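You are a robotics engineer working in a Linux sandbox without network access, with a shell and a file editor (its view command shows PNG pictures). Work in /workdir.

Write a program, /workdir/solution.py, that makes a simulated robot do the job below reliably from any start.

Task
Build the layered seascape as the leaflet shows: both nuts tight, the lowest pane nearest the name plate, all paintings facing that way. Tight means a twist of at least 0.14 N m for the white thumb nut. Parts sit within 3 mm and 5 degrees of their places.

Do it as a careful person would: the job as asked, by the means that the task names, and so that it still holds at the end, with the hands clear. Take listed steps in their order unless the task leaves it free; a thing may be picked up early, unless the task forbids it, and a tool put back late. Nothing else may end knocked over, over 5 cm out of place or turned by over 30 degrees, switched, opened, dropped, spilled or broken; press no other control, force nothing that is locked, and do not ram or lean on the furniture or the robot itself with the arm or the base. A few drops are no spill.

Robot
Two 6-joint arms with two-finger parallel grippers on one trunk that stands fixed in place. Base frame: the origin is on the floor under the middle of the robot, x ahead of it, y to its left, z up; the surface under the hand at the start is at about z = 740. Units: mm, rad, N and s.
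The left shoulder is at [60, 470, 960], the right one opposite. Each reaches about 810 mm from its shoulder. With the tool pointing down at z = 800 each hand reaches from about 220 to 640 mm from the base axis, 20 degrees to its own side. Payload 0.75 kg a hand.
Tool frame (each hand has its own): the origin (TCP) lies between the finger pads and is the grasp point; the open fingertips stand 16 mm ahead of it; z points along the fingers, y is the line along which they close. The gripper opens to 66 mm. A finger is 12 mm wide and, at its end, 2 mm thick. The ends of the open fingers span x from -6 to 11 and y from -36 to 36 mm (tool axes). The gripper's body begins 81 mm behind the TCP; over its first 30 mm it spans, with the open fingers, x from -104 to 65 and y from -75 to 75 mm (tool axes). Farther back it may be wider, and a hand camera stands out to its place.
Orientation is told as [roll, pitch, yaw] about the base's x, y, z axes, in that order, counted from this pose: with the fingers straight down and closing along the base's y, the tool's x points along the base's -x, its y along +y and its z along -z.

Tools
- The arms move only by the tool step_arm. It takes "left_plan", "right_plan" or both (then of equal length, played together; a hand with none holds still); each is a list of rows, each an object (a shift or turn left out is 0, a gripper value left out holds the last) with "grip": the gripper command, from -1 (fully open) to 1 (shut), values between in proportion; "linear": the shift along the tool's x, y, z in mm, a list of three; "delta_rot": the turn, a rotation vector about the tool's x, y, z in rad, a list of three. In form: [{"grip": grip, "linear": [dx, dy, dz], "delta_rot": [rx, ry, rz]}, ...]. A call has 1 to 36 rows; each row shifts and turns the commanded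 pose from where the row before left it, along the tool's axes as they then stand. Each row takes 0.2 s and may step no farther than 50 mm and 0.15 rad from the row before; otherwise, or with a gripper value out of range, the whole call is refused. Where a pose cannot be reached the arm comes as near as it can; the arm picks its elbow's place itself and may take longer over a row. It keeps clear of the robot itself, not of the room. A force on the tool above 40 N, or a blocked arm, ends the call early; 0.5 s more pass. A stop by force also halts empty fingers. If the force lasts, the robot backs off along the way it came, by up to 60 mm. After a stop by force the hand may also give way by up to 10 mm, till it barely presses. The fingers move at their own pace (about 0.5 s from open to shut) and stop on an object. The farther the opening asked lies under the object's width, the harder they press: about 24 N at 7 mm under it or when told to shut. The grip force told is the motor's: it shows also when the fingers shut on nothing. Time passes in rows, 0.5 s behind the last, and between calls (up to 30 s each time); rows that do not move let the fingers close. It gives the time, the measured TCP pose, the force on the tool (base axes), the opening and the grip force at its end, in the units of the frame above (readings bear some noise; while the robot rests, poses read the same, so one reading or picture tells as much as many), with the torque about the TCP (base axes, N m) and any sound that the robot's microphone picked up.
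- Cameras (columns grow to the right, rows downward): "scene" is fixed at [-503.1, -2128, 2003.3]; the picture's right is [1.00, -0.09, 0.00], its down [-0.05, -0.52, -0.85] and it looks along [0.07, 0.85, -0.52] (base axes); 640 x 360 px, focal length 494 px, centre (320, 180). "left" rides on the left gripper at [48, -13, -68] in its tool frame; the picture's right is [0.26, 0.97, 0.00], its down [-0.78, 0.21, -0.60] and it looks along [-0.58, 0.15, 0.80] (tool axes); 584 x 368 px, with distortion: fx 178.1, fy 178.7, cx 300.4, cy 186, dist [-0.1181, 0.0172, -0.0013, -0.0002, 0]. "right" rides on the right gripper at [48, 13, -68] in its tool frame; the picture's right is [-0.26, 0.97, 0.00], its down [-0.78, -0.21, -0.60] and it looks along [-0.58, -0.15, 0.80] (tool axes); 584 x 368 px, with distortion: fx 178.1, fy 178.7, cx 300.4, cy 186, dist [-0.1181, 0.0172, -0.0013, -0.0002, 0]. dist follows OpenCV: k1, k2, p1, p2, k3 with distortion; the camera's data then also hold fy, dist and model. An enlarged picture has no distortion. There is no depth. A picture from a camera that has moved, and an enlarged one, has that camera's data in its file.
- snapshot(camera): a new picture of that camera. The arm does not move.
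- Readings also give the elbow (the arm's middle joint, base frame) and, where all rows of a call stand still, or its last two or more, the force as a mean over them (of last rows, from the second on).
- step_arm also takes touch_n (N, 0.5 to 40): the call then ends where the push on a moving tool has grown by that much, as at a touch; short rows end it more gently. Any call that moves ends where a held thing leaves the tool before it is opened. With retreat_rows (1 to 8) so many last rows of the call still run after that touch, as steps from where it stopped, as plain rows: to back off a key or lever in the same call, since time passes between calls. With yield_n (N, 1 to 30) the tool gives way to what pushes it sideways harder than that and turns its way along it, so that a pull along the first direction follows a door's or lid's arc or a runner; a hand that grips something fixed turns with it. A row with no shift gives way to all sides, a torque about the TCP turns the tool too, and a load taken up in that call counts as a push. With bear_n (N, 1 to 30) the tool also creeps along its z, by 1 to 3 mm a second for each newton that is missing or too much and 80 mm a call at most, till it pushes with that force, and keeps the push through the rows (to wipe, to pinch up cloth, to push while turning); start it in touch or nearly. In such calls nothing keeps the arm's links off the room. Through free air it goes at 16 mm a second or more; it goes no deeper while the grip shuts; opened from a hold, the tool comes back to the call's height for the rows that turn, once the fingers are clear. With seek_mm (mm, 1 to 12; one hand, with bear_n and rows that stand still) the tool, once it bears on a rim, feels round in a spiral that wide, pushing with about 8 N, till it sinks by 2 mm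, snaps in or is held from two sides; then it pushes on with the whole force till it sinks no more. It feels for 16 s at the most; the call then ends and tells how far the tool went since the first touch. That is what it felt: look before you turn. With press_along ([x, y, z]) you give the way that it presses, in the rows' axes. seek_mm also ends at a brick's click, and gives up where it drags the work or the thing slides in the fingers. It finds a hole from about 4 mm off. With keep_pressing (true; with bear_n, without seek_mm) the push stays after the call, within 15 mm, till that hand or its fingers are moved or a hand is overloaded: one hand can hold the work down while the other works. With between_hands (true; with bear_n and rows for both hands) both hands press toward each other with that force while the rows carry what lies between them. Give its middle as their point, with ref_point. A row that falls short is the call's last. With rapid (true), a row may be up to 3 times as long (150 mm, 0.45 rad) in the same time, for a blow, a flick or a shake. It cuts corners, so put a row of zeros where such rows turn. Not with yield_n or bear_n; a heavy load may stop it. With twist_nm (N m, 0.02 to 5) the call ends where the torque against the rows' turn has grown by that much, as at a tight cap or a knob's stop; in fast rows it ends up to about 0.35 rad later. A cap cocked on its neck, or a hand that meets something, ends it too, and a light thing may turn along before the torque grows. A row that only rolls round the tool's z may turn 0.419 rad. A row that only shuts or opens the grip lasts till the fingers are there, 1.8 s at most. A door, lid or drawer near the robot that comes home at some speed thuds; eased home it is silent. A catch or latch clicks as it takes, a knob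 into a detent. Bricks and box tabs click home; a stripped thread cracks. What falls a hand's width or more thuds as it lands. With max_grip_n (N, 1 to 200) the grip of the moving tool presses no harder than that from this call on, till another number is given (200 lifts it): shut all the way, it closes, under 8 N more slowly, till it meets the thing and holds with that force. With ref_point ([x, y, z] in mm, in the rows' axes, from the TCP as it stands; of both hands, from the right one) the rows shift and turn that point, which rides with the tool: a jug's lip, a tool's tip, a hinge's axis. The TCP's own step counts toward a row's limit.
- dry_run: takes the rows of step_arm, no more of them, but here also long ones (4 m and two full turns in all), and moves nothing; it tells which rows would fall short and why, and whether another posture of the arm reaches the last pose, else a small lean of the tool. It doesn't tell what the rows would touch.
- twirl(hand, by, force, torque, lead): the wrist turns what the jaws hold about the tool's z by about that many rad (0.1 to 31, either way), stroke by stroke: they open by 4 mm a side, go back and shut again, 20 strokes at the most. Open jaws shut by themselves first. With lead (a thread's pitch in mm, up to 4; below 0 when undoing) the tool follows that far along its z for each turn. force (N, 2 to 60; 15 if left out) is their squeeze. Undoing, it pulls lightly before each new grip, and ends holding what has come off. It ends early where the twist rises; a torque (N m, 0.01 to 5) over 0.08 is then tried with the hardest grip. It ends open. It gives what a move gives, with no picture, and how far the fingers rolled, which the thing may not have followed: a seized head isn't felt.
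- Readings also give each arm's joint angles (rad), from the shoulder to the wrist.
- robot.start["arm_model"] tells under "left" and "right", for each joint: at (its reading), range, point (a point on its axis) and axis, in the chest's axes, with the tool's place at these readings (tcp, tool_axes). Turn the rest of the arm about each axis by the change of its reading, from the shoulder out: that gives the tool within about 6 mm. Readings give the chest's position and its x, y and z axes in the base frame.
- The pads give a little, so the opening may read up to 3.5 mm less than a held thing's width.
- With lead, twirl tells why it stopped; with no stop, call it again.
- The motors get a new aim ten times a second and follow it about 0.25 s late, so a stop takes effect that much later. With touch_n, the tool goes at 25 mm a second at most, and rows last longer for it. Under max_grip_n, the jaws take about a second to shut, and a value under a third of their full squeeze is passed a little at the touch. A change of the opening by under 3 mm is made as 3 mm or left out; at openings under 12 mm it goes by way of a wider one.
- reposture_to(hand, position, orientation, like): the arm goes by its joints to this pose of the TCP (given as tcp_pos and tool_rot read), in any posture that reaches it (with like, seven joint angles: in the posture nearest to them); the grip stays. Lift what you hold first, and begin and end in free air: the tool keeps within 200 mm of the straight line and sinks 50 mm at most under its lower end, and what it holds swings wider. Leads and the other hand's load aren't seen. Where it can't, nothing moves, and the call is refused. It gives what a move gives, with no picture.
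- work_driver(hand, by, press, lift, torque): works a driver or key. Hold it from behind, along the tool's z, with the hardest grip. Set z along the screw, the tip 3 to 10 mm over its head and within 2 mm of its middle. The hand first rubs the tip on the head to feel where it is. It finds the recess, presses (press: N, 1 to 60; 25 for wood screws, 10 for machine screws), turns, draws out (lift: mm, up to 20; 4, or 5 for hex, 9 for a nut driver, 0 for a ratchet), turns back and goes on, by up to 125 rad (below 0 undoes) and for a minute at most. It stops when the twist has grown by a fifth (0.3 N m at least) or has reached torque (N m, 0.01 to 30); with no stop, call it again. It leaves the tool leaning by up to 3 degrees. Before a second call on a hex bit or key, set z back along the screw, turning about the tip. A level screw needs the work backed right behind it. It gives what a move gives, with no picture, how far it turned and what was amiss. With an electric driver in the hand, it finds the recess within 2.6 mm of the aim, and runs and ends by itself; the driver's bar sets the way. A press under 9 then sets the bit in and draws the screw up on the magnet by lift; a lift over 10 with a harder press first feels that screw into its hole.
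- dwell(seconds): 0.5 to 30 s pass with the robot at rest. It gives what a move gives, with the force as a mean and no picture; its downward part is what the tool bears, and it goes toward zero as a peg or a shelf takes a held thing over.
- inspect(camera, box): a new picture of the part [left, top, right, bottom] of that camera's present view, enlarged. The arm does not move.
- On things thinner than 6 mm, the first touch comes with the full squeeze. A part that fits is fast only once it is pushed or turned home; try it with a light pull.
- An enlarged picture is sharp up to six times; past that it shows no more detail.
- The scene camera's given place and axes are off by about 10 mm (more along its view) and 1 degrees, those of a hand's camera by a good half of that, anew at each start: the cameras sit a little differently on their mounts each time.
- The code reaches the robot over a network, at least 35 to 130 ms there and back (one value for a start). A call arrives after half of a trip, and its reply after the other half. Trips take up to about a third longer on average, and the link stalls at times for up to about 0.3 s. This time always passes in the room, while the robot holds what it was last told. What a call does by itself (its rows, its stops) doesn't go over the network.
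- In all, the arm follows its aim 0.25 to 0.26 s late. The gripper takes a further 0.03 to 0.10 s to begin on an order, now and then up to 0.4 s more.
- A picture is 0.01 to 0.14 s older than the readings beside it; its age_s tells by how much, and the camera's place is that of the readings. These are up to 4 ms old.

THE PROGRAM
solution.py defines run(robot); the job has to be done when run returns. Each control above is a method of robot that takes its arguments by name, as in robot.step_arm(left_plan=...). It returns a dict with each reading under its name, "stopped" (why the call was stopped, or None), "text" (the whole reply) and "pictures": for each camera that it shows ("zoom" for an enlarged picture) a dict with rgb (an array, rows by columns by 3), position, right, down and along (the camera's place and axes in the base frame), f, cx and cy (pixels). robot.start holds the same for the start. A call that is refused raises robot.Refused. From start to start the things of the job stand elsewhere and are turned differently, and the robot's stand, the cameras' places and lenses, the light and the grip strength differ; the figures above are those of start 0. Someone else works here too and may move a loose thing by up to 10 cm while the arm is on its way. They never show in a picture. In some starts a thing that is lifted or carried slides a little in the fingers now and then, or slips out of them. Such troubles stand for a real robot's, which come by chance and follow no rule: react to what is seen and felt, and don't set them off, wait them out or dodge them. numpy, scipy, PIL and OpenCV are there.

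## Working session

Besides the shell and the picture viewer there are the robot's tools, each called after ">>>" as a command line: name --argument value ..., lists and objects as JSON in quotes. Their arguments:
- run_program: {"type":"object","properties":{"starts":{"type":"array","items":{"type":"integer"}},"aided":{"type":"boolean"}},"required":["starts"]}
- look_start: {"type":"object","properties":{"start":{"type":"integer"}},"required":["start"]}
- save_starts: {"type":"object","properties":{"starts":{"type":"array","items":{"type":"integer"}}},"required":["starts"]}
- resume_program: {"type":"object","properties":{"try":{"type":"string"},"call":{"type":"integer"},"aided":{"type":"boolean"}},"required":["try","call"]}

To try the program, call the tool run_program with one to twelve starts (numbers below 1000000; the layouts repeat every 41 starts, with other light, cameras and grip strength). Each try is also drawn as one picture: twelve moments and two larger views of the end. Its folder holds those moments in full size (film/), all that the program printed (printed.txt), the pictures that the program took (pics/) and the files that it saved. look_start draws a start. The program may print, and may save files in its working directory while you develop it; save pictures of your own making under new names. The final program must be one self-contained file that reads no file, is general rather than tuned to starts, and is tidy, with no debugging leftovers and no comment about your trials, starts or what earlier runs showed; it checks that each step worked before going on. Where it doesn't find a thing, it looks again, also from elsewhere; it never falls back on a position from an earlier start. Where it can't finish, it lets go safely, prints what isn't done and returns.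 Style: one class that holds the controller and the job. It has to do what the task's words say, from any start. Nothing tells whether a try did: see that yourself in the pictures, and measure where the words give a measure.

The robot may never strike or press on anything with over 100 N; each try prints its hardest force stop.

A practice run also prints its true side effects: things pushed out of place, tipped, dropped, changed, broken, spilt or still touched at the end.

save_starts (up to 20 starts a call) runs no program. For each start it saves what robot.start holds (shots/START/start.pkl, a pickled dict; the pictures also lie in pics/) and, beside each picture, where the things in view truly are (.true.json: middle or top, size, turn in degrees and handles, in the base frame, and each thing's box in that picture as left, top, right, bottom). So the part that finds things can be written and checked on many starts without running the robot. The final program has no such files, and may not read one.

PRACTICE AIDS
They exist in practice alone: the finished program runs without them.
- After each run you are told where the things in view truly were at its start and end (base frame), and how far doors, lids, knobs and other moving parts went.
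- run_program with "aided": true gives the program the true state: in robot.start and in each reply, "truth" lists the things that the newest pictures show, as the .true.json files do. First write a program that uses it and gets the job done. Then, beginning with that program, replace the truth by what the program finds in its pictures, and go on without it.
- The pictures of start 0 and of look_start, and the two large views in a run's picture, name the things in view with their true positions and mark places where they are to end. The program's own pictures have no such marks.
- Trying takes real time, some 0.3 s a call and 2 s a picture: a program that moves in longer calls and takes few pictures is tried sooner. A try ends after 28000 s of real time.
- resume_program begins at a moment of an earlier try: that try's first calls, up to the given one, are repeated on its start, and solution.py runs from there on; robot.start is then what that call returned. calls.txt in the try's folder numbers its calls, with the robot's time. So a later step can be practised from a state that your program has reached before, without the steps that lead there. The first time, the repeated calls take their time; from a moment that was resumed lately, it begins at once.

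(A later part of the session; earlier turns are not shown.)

```bash
cd /workdir && cat src/c_core.py
```

```text
# Prior spread of an arm's errors: joint zeros, sag, shoulder, camera mount, lens, passing slack.
ARM_SPREAD = np.r_[[0.025] * 3, [0.035] * 2, 0.05, 0.002, 0.003, 0.02, 0.02, 0.004, 0.004, 2.0,
                   [0.01] * 3, 4.0, 4.0, 9.0, 0.01, 0.01, 0.01, 0.0012, 0.0015, 0.0015, [0.003] * 3]
ZEROS, SAG, ROOT, MOUNT, LENS, SLACK = (slice(a, b) for a, b in itertools.pairwise((0, 6, 10, 13, 19, 22, 28)))


# What no single fit is trusted beyond: turn, shift, lens (as variances).
FIT_FLOOR = np.array([0.0015] * 3 + [0.15] * 3 + [0.001] * 3) ** 2


def resting(M, shift, yaw):
    """Covariance of the pose of a thing that lies on something level."""
    return spread_about(inv(move(M[:3, 3])) @ M, [0.003, 0.003, yaw, shift, shift, 0.25])


def spread_about(M, deviations):
    """Covariance of a thing's pose M, from deviations about the axes of the frame that M is given in."""
    change = adjoint(inv(M)) * deviations
    return change @ change.T


IN_HOLDER = np.diag([0.003, 0.003, 0.005, 2.0, 0.5, 0.3]) ** 2
LEANING = spread_about(move(-6 * Z), [0.04, 0, 0, 0, 0, 0])             # of a pane in a slot
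IN_SEAT = np.diag([0.004, 0.003, 0.004, 0.4, 0.4, 0.2]) ** 2
ASKEW = np.diag([0.04, 0.03, 0.01, 1.0, 1.0, 2.0]) ** 2    # of a thing that may have missed its seat
SLIP = np.array([0.003, 0.03, 0.003, 2.0, 0.15, 2.0])      # of a held thing, about the tool's axes

# Where the left hand looks from: x, y, z, and in degrees its yaw and its lean ahead and outward.
SURVEY = ((310, 320, 1000, 0, 0, 0), (330, 200, 960, 70, 10, -20), (320, 120, 990, 20, 12, 0),
          (400, 130, 1000, -90, 0, 0), (440, 110, 980, -30, 25, -15), (600, 280, 1010, -90, 18, 0),
          (480, 330, 1010, -20, 5, 0))


HOVER = 35.0                                # the hand looks from this far over a grasp
SPREAD = 16.0                               # the jaws open this much wider than a thing
STROKE = 2.75                               # the wrist rolls this far to either side
NUT_TWIST = 0.14                            # N m
FREE_RUN = 36.0                             # a nut surely turns this far before it meets the rail

BAR_SEATS = flat(0, 0, np.array([0, pi]), CHANNEL_FLOOR)


def rail_seat(side):
    return flat(0, side * (PIN_Y - RAIL_HOLE_Y), (1 - side) * pi / 2, DECK)


def nut_seats(side):
    return flat(0, side * PIN_Y, np.arange(6) * pi / 3, DECK + RAIL_HEIGHT)


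def pane_seat(number):
    return flat((number - 3) * PITCH, 0, -pi / 2, DECK + NOTCH_FLOOR)


# Ways into the seats. A row holds roll and pitch in degrees, the shift, the height of the lowest corner,
# and how far the wrist sways the part along and across itself. A tilted part enters with one corner,
# well inside, and then moves over to the walls beside that corner.
BAR_WAY = ((10, 2.5, -2, 2, 12, 0, 0), (10, 2.5, -2, 2, 6.3, 0, 0), (10, 2.5, 1, -1, 6.3, 0, 0),
           (2, 0.5, 0.7, -0.7, 4.5, 0, 0), (0, 0, 0, 0, 2.5, 0, 0))
RAIL_WAY = tuple((0, 0, 0, 0, height, 0, 0) for height in (37, 28, 17, 8)) + ((0, 0, 0, 1, 0, 0, 0),)
NUT_WAY = ((0, 0, 0, 0, 11, 0, 0), (0, 0, 0, 0, 7, 0, 0), (0, 0, 0, 0, 3.8, 0, 0), (0, 0, 0, 0, 3.8, 3, 3))
PANE_WAY = ((0, 6, -4.5, 0, 21, 0, 0), (0, 6, -4.5, 0, 10, 1, 4), (0, 6, 3, 0, 10, 0, 0),
            (0, 0, 2.5, 0, 9, 1.5, 4), (0, 0, 0.5, 0, 1, 0, 0))
BETWEEN_NUTS_WAY = ((0, 6, -4.5, 0, 39, 0, 0), (0, 6, -4.5, 0, 28, 0, 0), (0, 6, 3.5, 0, 28, 0, 0),
                    (0, 3, 3, 0, 21, 0, 0), (0, 3, 2, 0, 10, 1, 4), (0, 0, 0.5, 0, 6, 1.5, 4), (0, 0, 0, 0, 1, 0, 0))


def ways_in(thing):
    """The thing's poses on its way in, in the frame of its seat: one way for each corner that may lead."""
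    steps = np.array([np.array(thing.way)[:, :5] * (y, x, x, y, 1) for x in (1, -1) for y in (1, -1)])
    turns = pose(radians(steps[..., :3]) * [1, 1, 0])
    return move(steps[..., 2:] - carry(turns, thing.shape.corners)[..., 2:].min(-2) * Z) @ turns


def cramp(gap):
    """The cost of so little room round a hand."""
    return 0.6 * max(7 - gap, 0) + 3 * max(4 - gap, 0) if gap > -2 else np.inf


def upright_only(thing):
    """Rules out the grasps that can't spin the thing about its axis."""
    distance = np.where(thing.grasps[:, 2, 2] < -0.999, norm(thing.grasps[:, :3, 3], axis=1), np.inf)
    return np.where(distance < distance.min() + 1, 0, np.inf)


class SeascapeBuilder:
    """Controller and job."""

    def __init__(self, robot):
        self.robot = robot
        self.reply = robot.start
        self.state = np.zeros(2 * len(ARM_SPREAD))
        self.cov = np.diag(np.tile(ARM_SPREAD, 2) ** 2)
        self.things = []
        self.arms = {}
        for number, hand in enumerate(SIDE):
            q = backward(hand, reading_pose(self.reply, hand))
            self.arms[hand] = Record(block=np.arange(len(ARM_SPREAD)) + number * len(ARM_SPREAD),
                                     q=q, slack_at=q, aim=q, way=np.zeros(6), trim=np.zeros((2, 6)),
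                                     synced=False, held=None, failed=[])
        for hand, arm in self.arms.items():
            arm.wide = self.view_of(hand, robot.start["pictures"][hand])
        leans, from_below = np.arange(-56, 57, 8), np.outer((1, -1), np.arange(75, 151, 15))
        both_ways, all_round = (0, pi), np.arange(24) * pi / 12
        self.base = self.add("base", base_model(), least_size=25, least_share=0.6, width=22,
                             grasps=grasps((-40, -20, 0, 20, 40), DECK + 9, both_ways, leans[2:-2]))
        self.board = self.add("board", board_model(), least_size=25, least_share=0.5)
        self.leaflet = self.add("leaflet", leaflet_model())
        self.bar = self.add("light bar", bar_model(), least_size=12, least_share=0.6, feature=whiteness, width=22,
                            grasps=grasps((-40, -20, 0, 20, 40), 14.5, both_ways, leans), way=BAR_WAY, short=7.3)
        self.rails = [self.add("rail", rail_model(), least_size=15, least_share=0.52, feature=brownness, width=33.5,
                               grasps=grasps((-55, -33, -11, 11, 33, 55), (16, 23), both_ways, leans), way=RAIL_WAY, short=5.5)
                      for _ in range(2)]
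        self.nuts = [self.add("nut", nut_model(), least_size=4, least_share=0.55, feature=whiteness, width=20.7,
                              grasps=np.vstack([grasps(0, (11, 15, 19.5), all_round, leans), grasps(0, 11, all_round, from_below)]),
                              way=NUT_WAY, short=10.5) for _ in range(2)]
        self.panes = [self.add(name + " pane", pane_model(height, *painting), least_size=15, least_share=0.5, width=5,
                               grasps=grasps((-20, -10, 0, 10, 20), height - 13, both_ways, leans), 
                               way=BETWEEN_NUTS_WAY if name == "boat" else PANE_WAY, short=5.5)
                      for name, (height, *painting) in PANES.items()]

    # ------------------------------------------------------------ estimation

    def bend(self, hand, q, errors):
        """How far the joints truly are from their readings."""
        sag = np.zeros(errors.shape[:-1] + (6,))
        sag[..., 1:5] = errors[..., SAG]
        return errors[..., ZEROS] + errors[..., SLACK] + sag * weight_torques(hand, q)

    def root(self, hand, errors):
        lean = errors[..., ROOT]
        return pose(lean * [1, 1, 0], shoulder(hand) + lean * Z) @ move(-shoulder(hand))

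    def tool(self, hand, q=None, state=None):
        """Where the tool truly is at these joint readings."""
        arm = self.arms[hand]
        q = arm.q if q is None else q
        errors = (self.state if state is None else state)[..., arm.block]
        return self.root(hand, errors) @ forward(hand, q + self.bend(hand, q, errors))

    def joints(self, hand, M):
        """The joint readings at which the tool truly is at M."""
        errors = self.state[self.arms[hand].block]
        q = backward(hand, inv(self.root(hand, errors)) @ M)
        return q - self.bend(hand, q, errors)

    def camera(self, view, state=None):
        state = self.state if state is None else state
        mount = untwist(state[..., self.arms[view.hand].block[MOUNT]])
        return self.tool(view.hand, view.q, state) @ view.mount @ mount

    def lens(self, view, state=None):
        return (self.state if state is None else state)[..., self.arms[view.hand].block[LENS]]

    def frame(self, carrier, state=None):
        """The pose of a hand or a thing; with None, of the room."""
        state = self.state if state is None else state
        if carrier is None:
            return np.eye(4)
        if isinstance(carrier, str):
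            return self.tool(carrier, state=state)
        return self.frame(carrier.carrier, state) @ carrier.pose @ untwist(state[..., carrier.block])

    def add(self, name, shape, **more):
        """A new thing, not yet found."""
        size = len(self.state)
        self.state, self.cov = np.pad(self.state, (0, 6)), np.pad(self.cov, (0, 6))
        thing = Record(name=name, kind=name.split()[-1], shape=shape, block=np.arange(size, size + 6),
                       carrier=None, pose=None, **more)
        self.things.append(thing)
        return thing

    def known(self, thing):
        return thing.pose is not None and (not isinstance(thing.carrier, Record) or self.known(thing.carrier))

    def put(self, thing, carrier, M, spread):
        """Forgets where the thing was: it is at M in its carrier's frame."""
        thing.carrier, thing.pose = carrier, M
        self.cov[thing.block] = self.cov[:, thing.block] = 0
        self.doubt(thing, spread)

    def doubt(self, thing, spread):
        self.cov[np.ix_(thing.block, thing.block)] += spread

    def expect(self, view, place, about=None):
        """The pose in the camera's frame, the lens, and their slopes over the state.

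        place gives the pose in the room for a stack of states.
        """
        states = self.state + 1e-5 * np.eye(len(self.state) + 1)[:, 1:]
        M = inv(self.camera(view, states)) @ place(states)
        values = np.c_[twist(inv(M[0] if about is None else about) @ M), self.lens(view, states)]
        return M[0], values[0], (values[1:] - values[0]).T / 1e-5

    def blockers(self, view, thing):
        """What may hide the thing, in the camera's frame."""
        back = inv(self.camera(view))
        result = [(other.shape.outer, back @ self.frame(other))
                  for other in self.things if other is not thing and self.known(other)]
        return result + [(hulls, back @ self.tool(hand, q)) for hand, q, hulls in view.hands]

    def sight(self, view, shape, place, blockers, more=0):
        """Fits a shape near where it is expected; more adds to the covariance of its pose."""
        self.attend(view.hand, view.q)
        M, values, slopes = self.expect(view, place)
        spread = slopes @ self.cov @ slopes.T + np.diag(FIT_FLOOR)
        spread[:6, :6] += more
        return fit_edges(view, shape, M, values[6:], spread, blockers)

    def absorb(self, view, place, fit):
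        """Kalman update with a fit."""
        soften = inv(np.eye(9) + fit.information * FIT_FLOOR)
        information, push = soften @ fit.information, soften @ fit.push
        before = self.state
        for _ in range(2):
            _, values, slopes = self.expect(view, place, fit.pose)
            miss = values - np.r_[np.zeros(6), fit.lens] + slopes @ (before - self.state)
            gain = self.cov @ slopes.T @ inv(np.eye(9) + information @ slopes @ self.cov @ slopes.T)
            self.state = before + gain @ (push - information @ miss)
        self.cov -= gain @ information @ slopes @ self.cov
        self.cov = (self.cov + self.cov.T) / 2
        for thing in self.things:
            if thing.pose is not None:
                thing.pose = thing.pose @ untwist(self.state[thing.block])
            self.state[thing.block] = 0

    def see(self, view, thing, motion=None):
        """Takes in what the picture tells of the thing. False if it isn't there, None if out of sight.

        motion is the covariance of a usual move since it was last seen; far less and far more are tried too.
        """
        def place(states):
            return self.frame(thing, states)
        blockers, options = self.blockers(view, thing), []
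        loose_pane = thing.kind == "pane" and thing.carrier != view.hand
        for more, handicap in [(0, 0)] if motion is None else [(0.01 * motion, 0), (motion, 0.04), (16 * motion, 0.18)]:
            fit = self.sight(view, thing.shape, place, blockers, more)
            if fit is not None and fit.size >= thing.least_size and not (loose_pane and edge_on(thing.shape, fit.pose)):
                options.append((fit.share - 0.04 * max(fit.surprise - 3.5, 0), handicap, fit, more))
        if not options:
            return None
        merit, handicap, fit, more = max(options, key=lambda option: option[0] - option[1])
        if merit - min(handicap, 0.08) < thing.least_share:
            return False
        self.doubt(thing, more)
        self.absorb(view, place, fit)
        return True

    def see_in(self, views, thing, motion):
        """Takes in pictures of a thing that may have moved before the first of them; true if one shows it."""
        seen = False
        for view in views:
            seen = self.see(view, thing, None if seen else motion) or seen
        return seen

    def see_fingers(self, *views):
        """The fingertips show how the camera sits on the hand. Only bold edges are their outline."""
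        def place(states, depth=0):
            return self.tool(view.hand, view.q, states) @ move(depth * view.mount[:3, 2])
        view = Record(**{**vars(views[-1]), "image": np.percentile([v.image for v in views], 70, 0), "bold": 0.7})
        shape = fingers_model(self.opening(view.hand))
        fits = [self.sight(view, shape, functools.partial(place, depth=depth), []) for depth in (0, -12, 12, -24, 24)]
        fits = [fit for fit in fits if fit is not None and fit.share > 0.6]
        if fits:
            self.absorb(view, place, max(fits, key=lambda fit: fit.share - 0.02 * fit.surprise))

    def view_of(self, hand, picture):
        axes = np.eye(4)
        axes[:3] = np.array([picture[key] for key in ("right", "down", "along", "position")]).T
        hands = [(name, arm.q, [planes_of(corners) - [0, 0, 0, 1 if name == hand else 4]
                                for corners in hand_solids(self.opening(name))[:4 if name == hand else None]])
                 for name, arm in self.arms.items()]
        return Record(hand=hand, q=self.arms[hand].q, image=picture["rgb"].astype(np.float32), hands=hands,
                      mount=inv(reading_pose(self.reply, hand)) @ untwist(twist(axes)),
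                      focal=np.array([picture["f"], picture.get("fy", picture["f"])]),
                      centre=np.array([picture["cx"], picture["cy"]]) - 0.5,
                      dist=picture.get("dist", np.zeros(5)), bold=0.12)

    def opening(self, hand):
        return self.reply[hand + "_opening"]

    def attend(self, hand, q):
        """Makes the arm's slack that of this posture: it changes as the arm moves."""
        arm = self.arms[hand]
        travel = abs(q - arm.slack_at).max()
        if travel > 0.002:
            slack, kept = arm.block[SLACK], 0.95 * np.exp(-travel / 0.6)
            self.state[slack] *= kept
            self.cov[slack] *= kept
            self.cov[:, slack] *= kept
            self.cov[slack, slack] += (1 - kept ** 2) * ARM_SPREAD[SLACK] ** 2
            arm.slack_at = q

    def call(self, control, **arguments):
        reply = getattr(self.robot, control)(**arguments)
        if "left_tcp_pos" in reply:
            self.reply = reply
            for hand, arm in self.arms.items():
                arm.q = backward(hand, reading_pose(reply, hand))
                self.attend(hand, arm.q)
        return reply

    def photograph(self, hand, points=None):
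        """A new picture: of the whole view, or enlarged round these points of the room."""
        arm = self.arms[hand]
        if points is None:
            return self.view_of(hand, self.call("snapshot", camera=hand)["pictures"][hand])
        wide = Record(**{**vars(arm.wide), "q": arm.q})
        pixels = project(wide, carry(inv(self.camera(wide)), points), self.lens(wide))
        size = np.array(wide.image.shape[1::-1])
        low, high = np.clip(pixels.min(0) - 8, 0, size), np.clip(pixels.max(0) + 8, 0, size)
        half = size * np.clip(((high - low) / size).max(), 0.2, 1) / 2
        middle = np.clip((low + high) / 2, half, size - half)
        part = [int(round(v)) for v in np.r_[middle - half, middle + half]]
        return self.view_of(hand, self.call("inspect", camera=hand, box=part)["pictures"]["zoom"])
```

```bash
cd /workdir && cat src/d_motion.py src/z_run.py; cat dev/j1.py dev/hooks.py; cat /tmp/ed.py
```

```text
    # ------------------------------------------------------------ motion

    def lag(self, hand, q, way):
        """How far the aim must lead each joint, against its weight and its friction."""
        weight, trim = weight_torques(hand, q), self.arms[hand].trim
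        friction = JOINT_FRICTION + 0.00155 * abs(weight) * [0, 1, 0, 0, 0, 0]
        return weight * JOINT_GIVE + way * friction + (trim[0] * (1 - way) + trim[1] * (1 + way)) / 2

    def aim_for(self, hand, q, way):
        return np.clip(q + self.lag(hand, q, way), AIM_LOW, AIM_HIGH)

    def sync(self, hand):
        """Sets the aim outright, in free air; rows only tell how it changes."""
        arm = self.arms[hand]
        aim = self.aim_for(hand, arm.q, 0)
        M = forward(hand, aim) @ DOWN
        try:
            reply = self.call("reposture_to", hand=hand, position=M[:3, 3].tolist(),
                              orientation=Rotation.from_matrix(M[:3, :3]).as_euler("xyz").tolist(),
                              like=list(self.reply[hand + "_joint angles"]))
        except self.robot.Refused:
            return
        arm.aim, arm.way, arm.synced = aim, np.zeros(6), not reply["stopped"]

    def play(self, hand, rows, aim):
        """Plays rows that end at this aim. False after a stop or a shortfall, which leave the arm where it is."""
        arm = self.arms[hand]
        arm.aim = aim
        for first in range(0, len(rows), 36):
            reply = self.call("step_arm", **{hand + "_plan": rows[first:first + 36]})
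            short = "out of reach" in reply["text"]
            if short:
                arm.failed.append(forward(hand, aim))
            if short or reply["stopped"]:
                arm.aim, arm.way, arm.synced = self.aim_for(hand, arm.q, 0), np.zeros(6), False
            if arm.held is not None and not self.holding(hand, arm.held):
                raise LookupError(f"the {arm.held.name} has left the fingers")
            if short or reply["stopped"]:
                return False
        return True

    def drive(self, hand, path, pace=1.0, free=True, grip=None, swings=None):
        """Moves through these joint readings. In free air, learns from where the arm comes to rest.

        swings are turns of the wrist's joints that are laid over the last stretch.
        """
        arm = self.arms[hand]
        q, aims = arm.q, [arm.aim]
        for target in path:
            way = np.where(abs(target - q) > WORTH_TURNING, np.sign(target - q), arm.way)
            if (way != arm.way)[1:3].any():
                aims.append(self.aim_for(hand, q, way))
            aims.append(self.aim_for(hand, target, way))
            q, arm.way = target, way
        if swings is not None:
            arm.way[3:] = 0
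            shares = np.minimum(np.linspace(0.1, 1.3, len(swings)), 1)[:, None]
            aims[-1:] = (aims[-2] + shares * (self.aim_for(hand, q, arm.way) - aims[-2])
                         + swings + np.sign(swings.round(4)) * JOINT_FRICTION)
        rows = [row for a, b in itertools.pairwise(aims) for row in rows_between(hand, a, b, pace)]
        if grip is not None:
            rows[0]["grip"] = grip
        arrived = self.play(hand, rows + [{}], aims[-1])
        if arrived and free:
            learnt = np.where([arm.way <= 0, arm.way > 0], 0.3, 0.1) * np.clip(q - arm.q, -0.02, 0.02)
            arm.trim = np.clip(arm.trim + learnt, -0.02, 0.02)
        return arrived

    def glide(self, hand, poses, **options):
        """Moves the tool through these poses, straight from each to the next."""
        path = np.vstack([line(a, b) for a, b in itertools.pairwise([self.tool(hand), *poses])])
        return self.drive(hand, self.joints(hand, path), **options)

    def lower(self, hand, goal, sway=(0, 0)):
        """A short step that may meet something; false if the tool stays above the goal.

        The wrist meanwhile sways the held thing in shrinking loops, so far along and across itself.
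        """
        if any(sway):
            wrist, thing = carry(goal, -200 * Z), goal @ self.arms[hand].held.pose
            angles = np.arange(18) * pi / 2
            loops = np.c_[np.cos(angles), np.sin(angles)] * sway * np.r_[np.linspace(1.1, 0.3, 17), 0][:, None]
            lever = thing[:3, 3] - wrist
            turns = np.cross(lever, loops @ thing[:3, :2].T) / (lever @ lever)
            swings = backward(hand, pose(turns, wrist) @ move(-wrist) @ goal) - backward(hand, goal)
            arrived = self.drive(hand, self.joints(hand, goal[None]), free=False, swings=swings)
        else:
            arrived = self.glide(hand, [goal], pace=0.3, free=False)
        return arrived and (self.tool(hand) - goal)[2, 3] < 3.5

    def obstacles(self, *skip):
        """Points on all things that stand on the table or the base, but these."""
        return np.vstack([np.empty((0, 3))] + [
            carry(self.frame(thing), thing.shape.cloud) for thing in self.things
            if self.known(thing) and not isinstance(thing.carrier, str) and not any(thing is s for s in skip)])

    def around(self, hand):
        """Points on everything that this hand must not touch on its way."""
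        other = self.arms[OTHER[hand]]
        load = [] if other.held is None else [carry(other.held.pose, other.held.shape.cloud)]
        return np.vstack([self.obstacles(), carry(self.tool(OTHER[hand]), np.vstack([HAND_CLOUD] + load))])

    def ground(self, points):
        """Height of the felt, the table or the robot's stand under these points, or of what may lie far out."""
        if not self.known(self.board):
            return FLOOR + 130 + 0 * points[..., 0]
        beyond = (abs(carry(inv(self.frame(self.board)), points)[..., :2]) - [275, 380]).max(-1)
        table = np.where(beyond < 0, FLOOR, TABLE + np.clip((beyond - 40) / 5, 0, 60))
        return np.where(points[..., 0] < 182, 862, table)

    def clearance(self, tools, opening, points, load=None):
        """Least gap round a hand at each of these poses; load holds the corners of what it carries."""
        solids = hand_solids(opening) + ([] if load is None else [load])
        corners = carry(tools, np.vstack(solids))
        gaps = (corners[..., 2] - self.ground(corners)).min(1) + 5
        hulls = [planes_of(corners).astype(np.float32) for corners in solids]
        for number, tool in enumerate(tools):
            local = carry(inv(tool), points).astype(np.float32)
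            local = local[(abs(local[:, :2]) < 160).all(1) & (local[:, 2] < 170)]
            for planes in hulls:
                gaps[number] = (planes[:, :3] @ local.T + planes[:, 3:]).max(0).min(initial=gaps[number])
        return gaps

    def travel(self, hand, goal, grip=None):
        """Goes to a pose in free air, over whatever is in the way."""
        if not self.arms[hand].synced:
            self.sync(hand)
        held = self.arms[hand].held
        load = None if held is None else carry(held.pose, held.shape.corners)
        opening = self.opening(hand) if grip is None else max(self.opening(hand), 33 * (1 - grip))
        start, points, best = self.tool(hand), self.around(hand), (-np.inf, None)
        for rise in (None, 0, 25, 50, 80, 110, 150, 200):
            if rise is None:
                path = self.joints(hand, np.array([goal]))
            else:
                top = max(start[2, 3], goal[2, 3]) + rise
                up, down = (within_reach(hand, move((top - M[2, 3]) * Z) @ M) for M in (start, goal))
                path = self.joints(hand, np.vstack([line(start, up, 60), [down], line(down, goal, 60)]))
            dense = np.vstack([np.linspace(a, b, 2 + int(abs(b - a).max() / 0.04))
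                               for a, b in itertools.pairwise([self.arms[hand].q, *path])])
            gaps = self.clearance(self.tool(hand, dense), opening, points, load)
            moved = np.r_[0, np.cumsum(norm(np.diff(self.tool(hand, dense)[:, :3, 3], axis=0), axis=1))]
            wanted = np.minimum(18, np.minimum(gaps[0] + 0.1 * moved, gaps[-1] + 0.1 * (moved[-1] - moved)) - 2)
            if (gaps - wanted).min() > best[0]:
                best = (gaps - wanted).min(), path
            if best[0] >= 0:
                break
        return self.drive(hand, best[1], pace=1.0 if held is None else 0.8, grip=grip)

    def withdraw(self, hand):
        """Takes the hand out of the other one's way."""
        rest = flat(300, 330 * SIDE[hand], 0, 1000) @ DOWN
        if norm(self.tool(hand)[:3, 3] - rest[:3, 3]) > 30:
            self.travel(hand, rest)

    def grip(self, hand, opening):
        """Sets the opening; 0 is the full squeeze."""
        self.play(hand, [{"grip": grip_for(opening)}], self.arms[hand].aim)

    def roll(self, hand, goal, opening=None, pace=1.0):
        """Turns the last joint alone to this roll. Before a new opening, the other joints are set at rest."""
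        arm = self.arms[hand]
        aim, rows = arm.aim, []
        if opening is not None:
            aim, arm.way = self.aim_for(hand, arm.q, 0), np.zeros(6)
            rows = rows_between(hand, arm.aim, aim) + [{"grip": grip_for(opening)}]
        angle = goal + SIDE[hand] * aim[5]
        count = int(abs(angle) / 0.41 / pace) + 1
        rows += [{"delta_rot": [0, 0, angle / count]}] * count
        return self.play(hand, rows, np.r_[aim[:5], -SIDE[hand] * goal])

    def roll_at(self, hand, M):
        """How far the last joint is rolled with the tool at M."""
        return -SIDE[hand] * self.joints(hand, M)[5]

    def twist_felt(self, hand):
        """The torque against a clockwise roll."""
        return -reading_pose(self.reply, hand)[:3, 2] @ self.reply[hand + "_moment"]

    def wound_back(self, hand, M):
        """The turn about the upright that leaves a tool at M a full stroke to roll."""
        return spin(Z, STROKE + self.roll_at(hand, M))

    def lookout(self, target, distance, toward, points):
        """An empty hand and a pose, clear of the points, from which its camera sees the target about that way."""
        leans = radians([[x, y, 0] for x in range(-60, 61, 12) for y in range(-60, 61, 12) if np.hypot(x, y) < 65])
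        turns = (pose(leans)[:, None] @ spin(Z, np.arange(12) * pi / 6) @ DOWN).reshape(-1, 4, 4)
        turns, ranges = np.tile(turns, (3, 1, 1)), np.repeat([1, 1.3, 1.7], len(turns))
        rays = carry(turns, CLEAR_RAY)
        eyes = target - distance * ranges[:, None] * rays
        blocked = np.zeros(len(eyes), bool)
        for thing in filter(self.known, self.things):
            back = inv(self.frame(thing))
            blocked |= hidden(thing.shape.outer, carry(back, target), carry(back, eyes)) & ~hidden(
                thing.shape.outer, carry(back, target), carry(back, target - rays))
        options = []
        for hand, arm in self.arms.items():
            tools = move(eyes - carry(turns, arm.wide.mount[:3, 3])) @ turns
            cost = (self.effort(hand, tools) + 0.4 * norm(backward(hand, tools) - arm.q, axis=1) + 3 * ranges
                    + 6 * norm(rays - toward / norm(toward), axis=1) + np.where(blocked, np.inf, 0))
            for batch in np.argsort(cost)[:600].reshape(-1, 20) if arm.held is None else ():
                free = batch[np.isfinite(cost[batch]) & (self.clearance(tools[batch], 66, points) > 20)]
                if len(free):
                    options.append((cost[free[0]], hand, tools[free[0]]))
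                    break
        return min(options, key=lambda option: option[0])[1:] if options else None

    def view_from(self, target, distance, toward=-Z, points=None):
        """Takes the camera of an empty hand to where it sees this point, and gives its picture."""
        found = self.lookout(target, distance, toward, self.obstacles())
        if found is None:
            return None
        hand, tool = found
        self.make_room(hand, tool)
        self.travel(hand, tool, grip=-1)
        return self.photograph(hand, points)

    def make_room(self, hand, tool):
        """Withdraws the other hand if it is near this one's way."""
        other = self.tool(OTHER[hand])[:3, 3]
        if min(SIDE[hand] * (M[1, 3] - other[1]) for M in (tool, self.tool(hand))) < 300:
            self.withdraw(OTHER[hand])


def run(robot):
    SeascapeBuilder(robot).build()
STEPS=[('found',lambda B:B.find_all()),('bar',lambda B:B.mount(B.bar,BAR_SEATS)),('rails',lambda B:B.fit_rails()),('near',lambda B:B.bring_base_near()),('nuts',lambda B:B.fit_nuts())]+[
  (n,lambda B,k=k:B.mount(B.panes[k],pane_seat(k)[None])) for k,n in enumerate(PANES)]
def run(robot):
    import json,os
    r=Rec(robot); cfg=json.load(open('/workdir/cfg.json')); names=[n for n,_ in STEPS]; first=0
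    try:
        if cfg.get('from'):
            r.start={**r.start,'pictures':pickle.load(open('/workdir/shots/0/start.pkl','rb'))['pictures']}
        B=traced(r)
        if cfg.get('from'):
            restore(B,f"/workdir/runs/{cfg['try']}/ck_{cfg['from']}.pkl"); first=names.index(cfg['from'])+1
        r.limit=r.start['t']+STEPLIMIT
        for n,f in STEPS[first:names.index(cfg.get('to','sunset'))+1]: f(B); B.mark(n)
        for h in SIDE: B.withdraw(h)
    except (Exception,KeyboardInterrupt): traceback.print_exc(limit=-2); r.say(traceback.format_exc())
    finally: r.save()


def traced(r):
    class T(SeascapeBuilder):
        def see(s, view, thing, motion=None):
            s.fits=[]; c0=inv(s.camera(view))@s.frame(thing); out=super().see(view,thing,motion); c1=inv(s.camera(view))@s.frame(thing)
            r.say('  see',thing.name,out,' '.join(f'{f.share:.2f}/{f.size:.0f}/{f.surprise:.1f}' if f else '-' for f in s.fits),'moved',pp(inv(c0)@c1),'pose',pp(thing.pose))
            if SHOW and out is not None: s.draw(view,thing)
            return out
        def draw(s,view,thing):
            if not hasattr(view,'ov'): view.ov=cv2.resize(view.image.clip(0,255).astype(np.uint8),None,fx=2,fy=2,interpolation=cv2.INTER_CUBIC); view.n=getattr(view,'n',r.n)
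            e=visible_edges(view,thing.shape,inv(s.camera(view))@s.frame(thing),s.lens(view),s.blockers(view,thing))
            if e is not None:
                for a in (e.pixels+.5)*2-.5: cv2.circle(view.ov,tuple(int(round(v*4)) for v in a),3,(255,0,255),-1,cv2.LINE_AA,2)
            cv2.imwrite(f'ov{view.n:03d}.jpg',view.ov[...,::-1])
        def photograph(s,*a,**k):
            v=super().photograph(*a,**k); v.n=r.n; s.tell(); return v
        def tell(s):
            old=s.__dict__.setdefault('told',set())
            for t in r.log[-1][2].get('truth') or []:
                key=f"{t['name']} {t['centre']} yaw {t.get('yaw')} z {t.get('foot_top_z')} "+' '.join(f'{k}={v}' for k,v in t.items() if k not in('name','centre','yaw','foot_top_z','size','box','handles','boxes'))
                if key not in old: old.add(key); r.say('    TRUE',key[:200])
        def sight(s,*a,**k):
            f=super().sight(*a,**k); s.__dict__.setdefault('fits',[]).append(f); return f
        def glide(s,hand,poses,**k):
            out=super().glide(hand,poses,**k); r.say('  glide',hand,out,'miss',(s.tool(hand)-poses[-1])[:3,3],degrees(twist(s.tool(hand)@inv(poses[-1]))[:3]),'F',s.reply[hand+'_wrist_force'],'op',s.opening(hand),s.rel(hand)); return out
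        def rel(s,hand):
            t=s.arms[hand].held
            return '' if t is None or not s.known(s.base) else 'in base '+pp(inv(s.frame(s.base))@s.frame(t))
        def travel(s,hand,goal,grip=None):
            out=super().travel(hand,goal,grip); r.say(' travel',hand,out,goal[:3,3],'miss',(s.tool(hand)-goal)[:3,3]); return out
        def grip(s,hand,opening):
            super().grip(hand,opening); r.say('  grip',hand,opening,'->',s.opening(hand),s.reply[hand+'_grasp_force'])
        def roll(s,hand,goal,opening=None,**k):
            out=super().roll(hand,goal,opening,**k); r.say('  roll',hand,round(goal,2),opening,'at',round(float(-SIDE[hand]*s.arms[hand].q[5]),2),'twist',round(float(s.twist_felt(hand)),3),'op',s.opening(hand),s.reply[hand+'_grasp_force'],'F',s.reply[hand+'_wrist_force'],'tool',carry(inv(s.frame(s.base)),s.tool(hand)[:3,3])); return out
        def plan(s,thing,*a,**k):
            p=super().plan(thing,*a,**k); r.say('PLAN',thing.name,p.cost<1e9 and (p.hand,int(p.goal),round(float(p.cost),1),p.opening,pp(p.grasp@DOWN))); return p
        def survey(s):
            s.surveys=getattr(s,'surveys',0)+1
            if s.surveys>MAXSURVEY: raise KeyboardInterrupt('dev survey limit')
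            return super().survey()
        def mark(s,name):
            r.limit=s.reply['t']+STEPLIMIT
            d={k:v for k,v in s.__dict__.items() if k not in('robot','fits')}
            d['reply']={k:v for k,v in s.reply.items() if k!='pictures'}
            pickle.dump({k:v for k,v in _plain(d).items()},open(f'ck_{name}.pkl','wb')); r.say('MARK',name,'t',s.reply['t'])
    for name in ('pick','insert','release','locate','examine','match','find_name_plate','fetch','mount','drag','screw','review','post_watcher','set_down','home','stage','take_hold','entered','tighten','recover','search','make_way','straighten'):
        if hasattr(SeascapeBuilder,name):
            def wrap_(name=name,f=getattr(SeascapeBuilder,name)):
                def g(s,*a,**k):
                    r.say(name.upper(),*[getattr(x,'name',x) for x in a if isinstance(x,str) or hasattr(x,'name')]); out=f(s,*a,**k)
                    r.say(name.upper(),'->',pp(out) if isinstance(out,np.ndarray) and out.shape==(4,4) else out if isinstance(out,(bool,np.bool_,type(None))) else '..'); return out
                return g
            setattr(T,name,wrap_())
    return T(r)
SHOW=True; MAXSURVEY=2; STEPLIMIT=480
FEATS={'whiteness':whiteness,'brownness':brownness}
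def _plain(d):
    import copy
    d=copy.deepcopy(d)
    for t in d['things']:
        if hasattr(t,'feature'): t.feature=t.feature.__name__
    return d
def restore(B,path):
    d=pickle.load(open(path,'rb')); fresh=[dict(vars(t)) for t in B.things]; reply=B.reply
    B.__dict__.update(d); B.reply=reply
    for t,f in zip(B.things,fresh): t.__dict__.update({k:v for k,v in f.items() if k not in('pose','carrier')})
def sub(f,a,b,n=1):
    f='/workdir/'+f; s=open(f).read(); assert s.count(a)>=1,(f,a); open(f,'w').write(s.replace(a,b) if n==0 else s.replace(a,b,n))
def between(f,a,b,new):
    f='/workdir/'+f; s=open(f).read(); i=s.index(a); j=s.index(b,i) if b else len(s); open(f,'w').write(s[:i]+new+s[j:])
```

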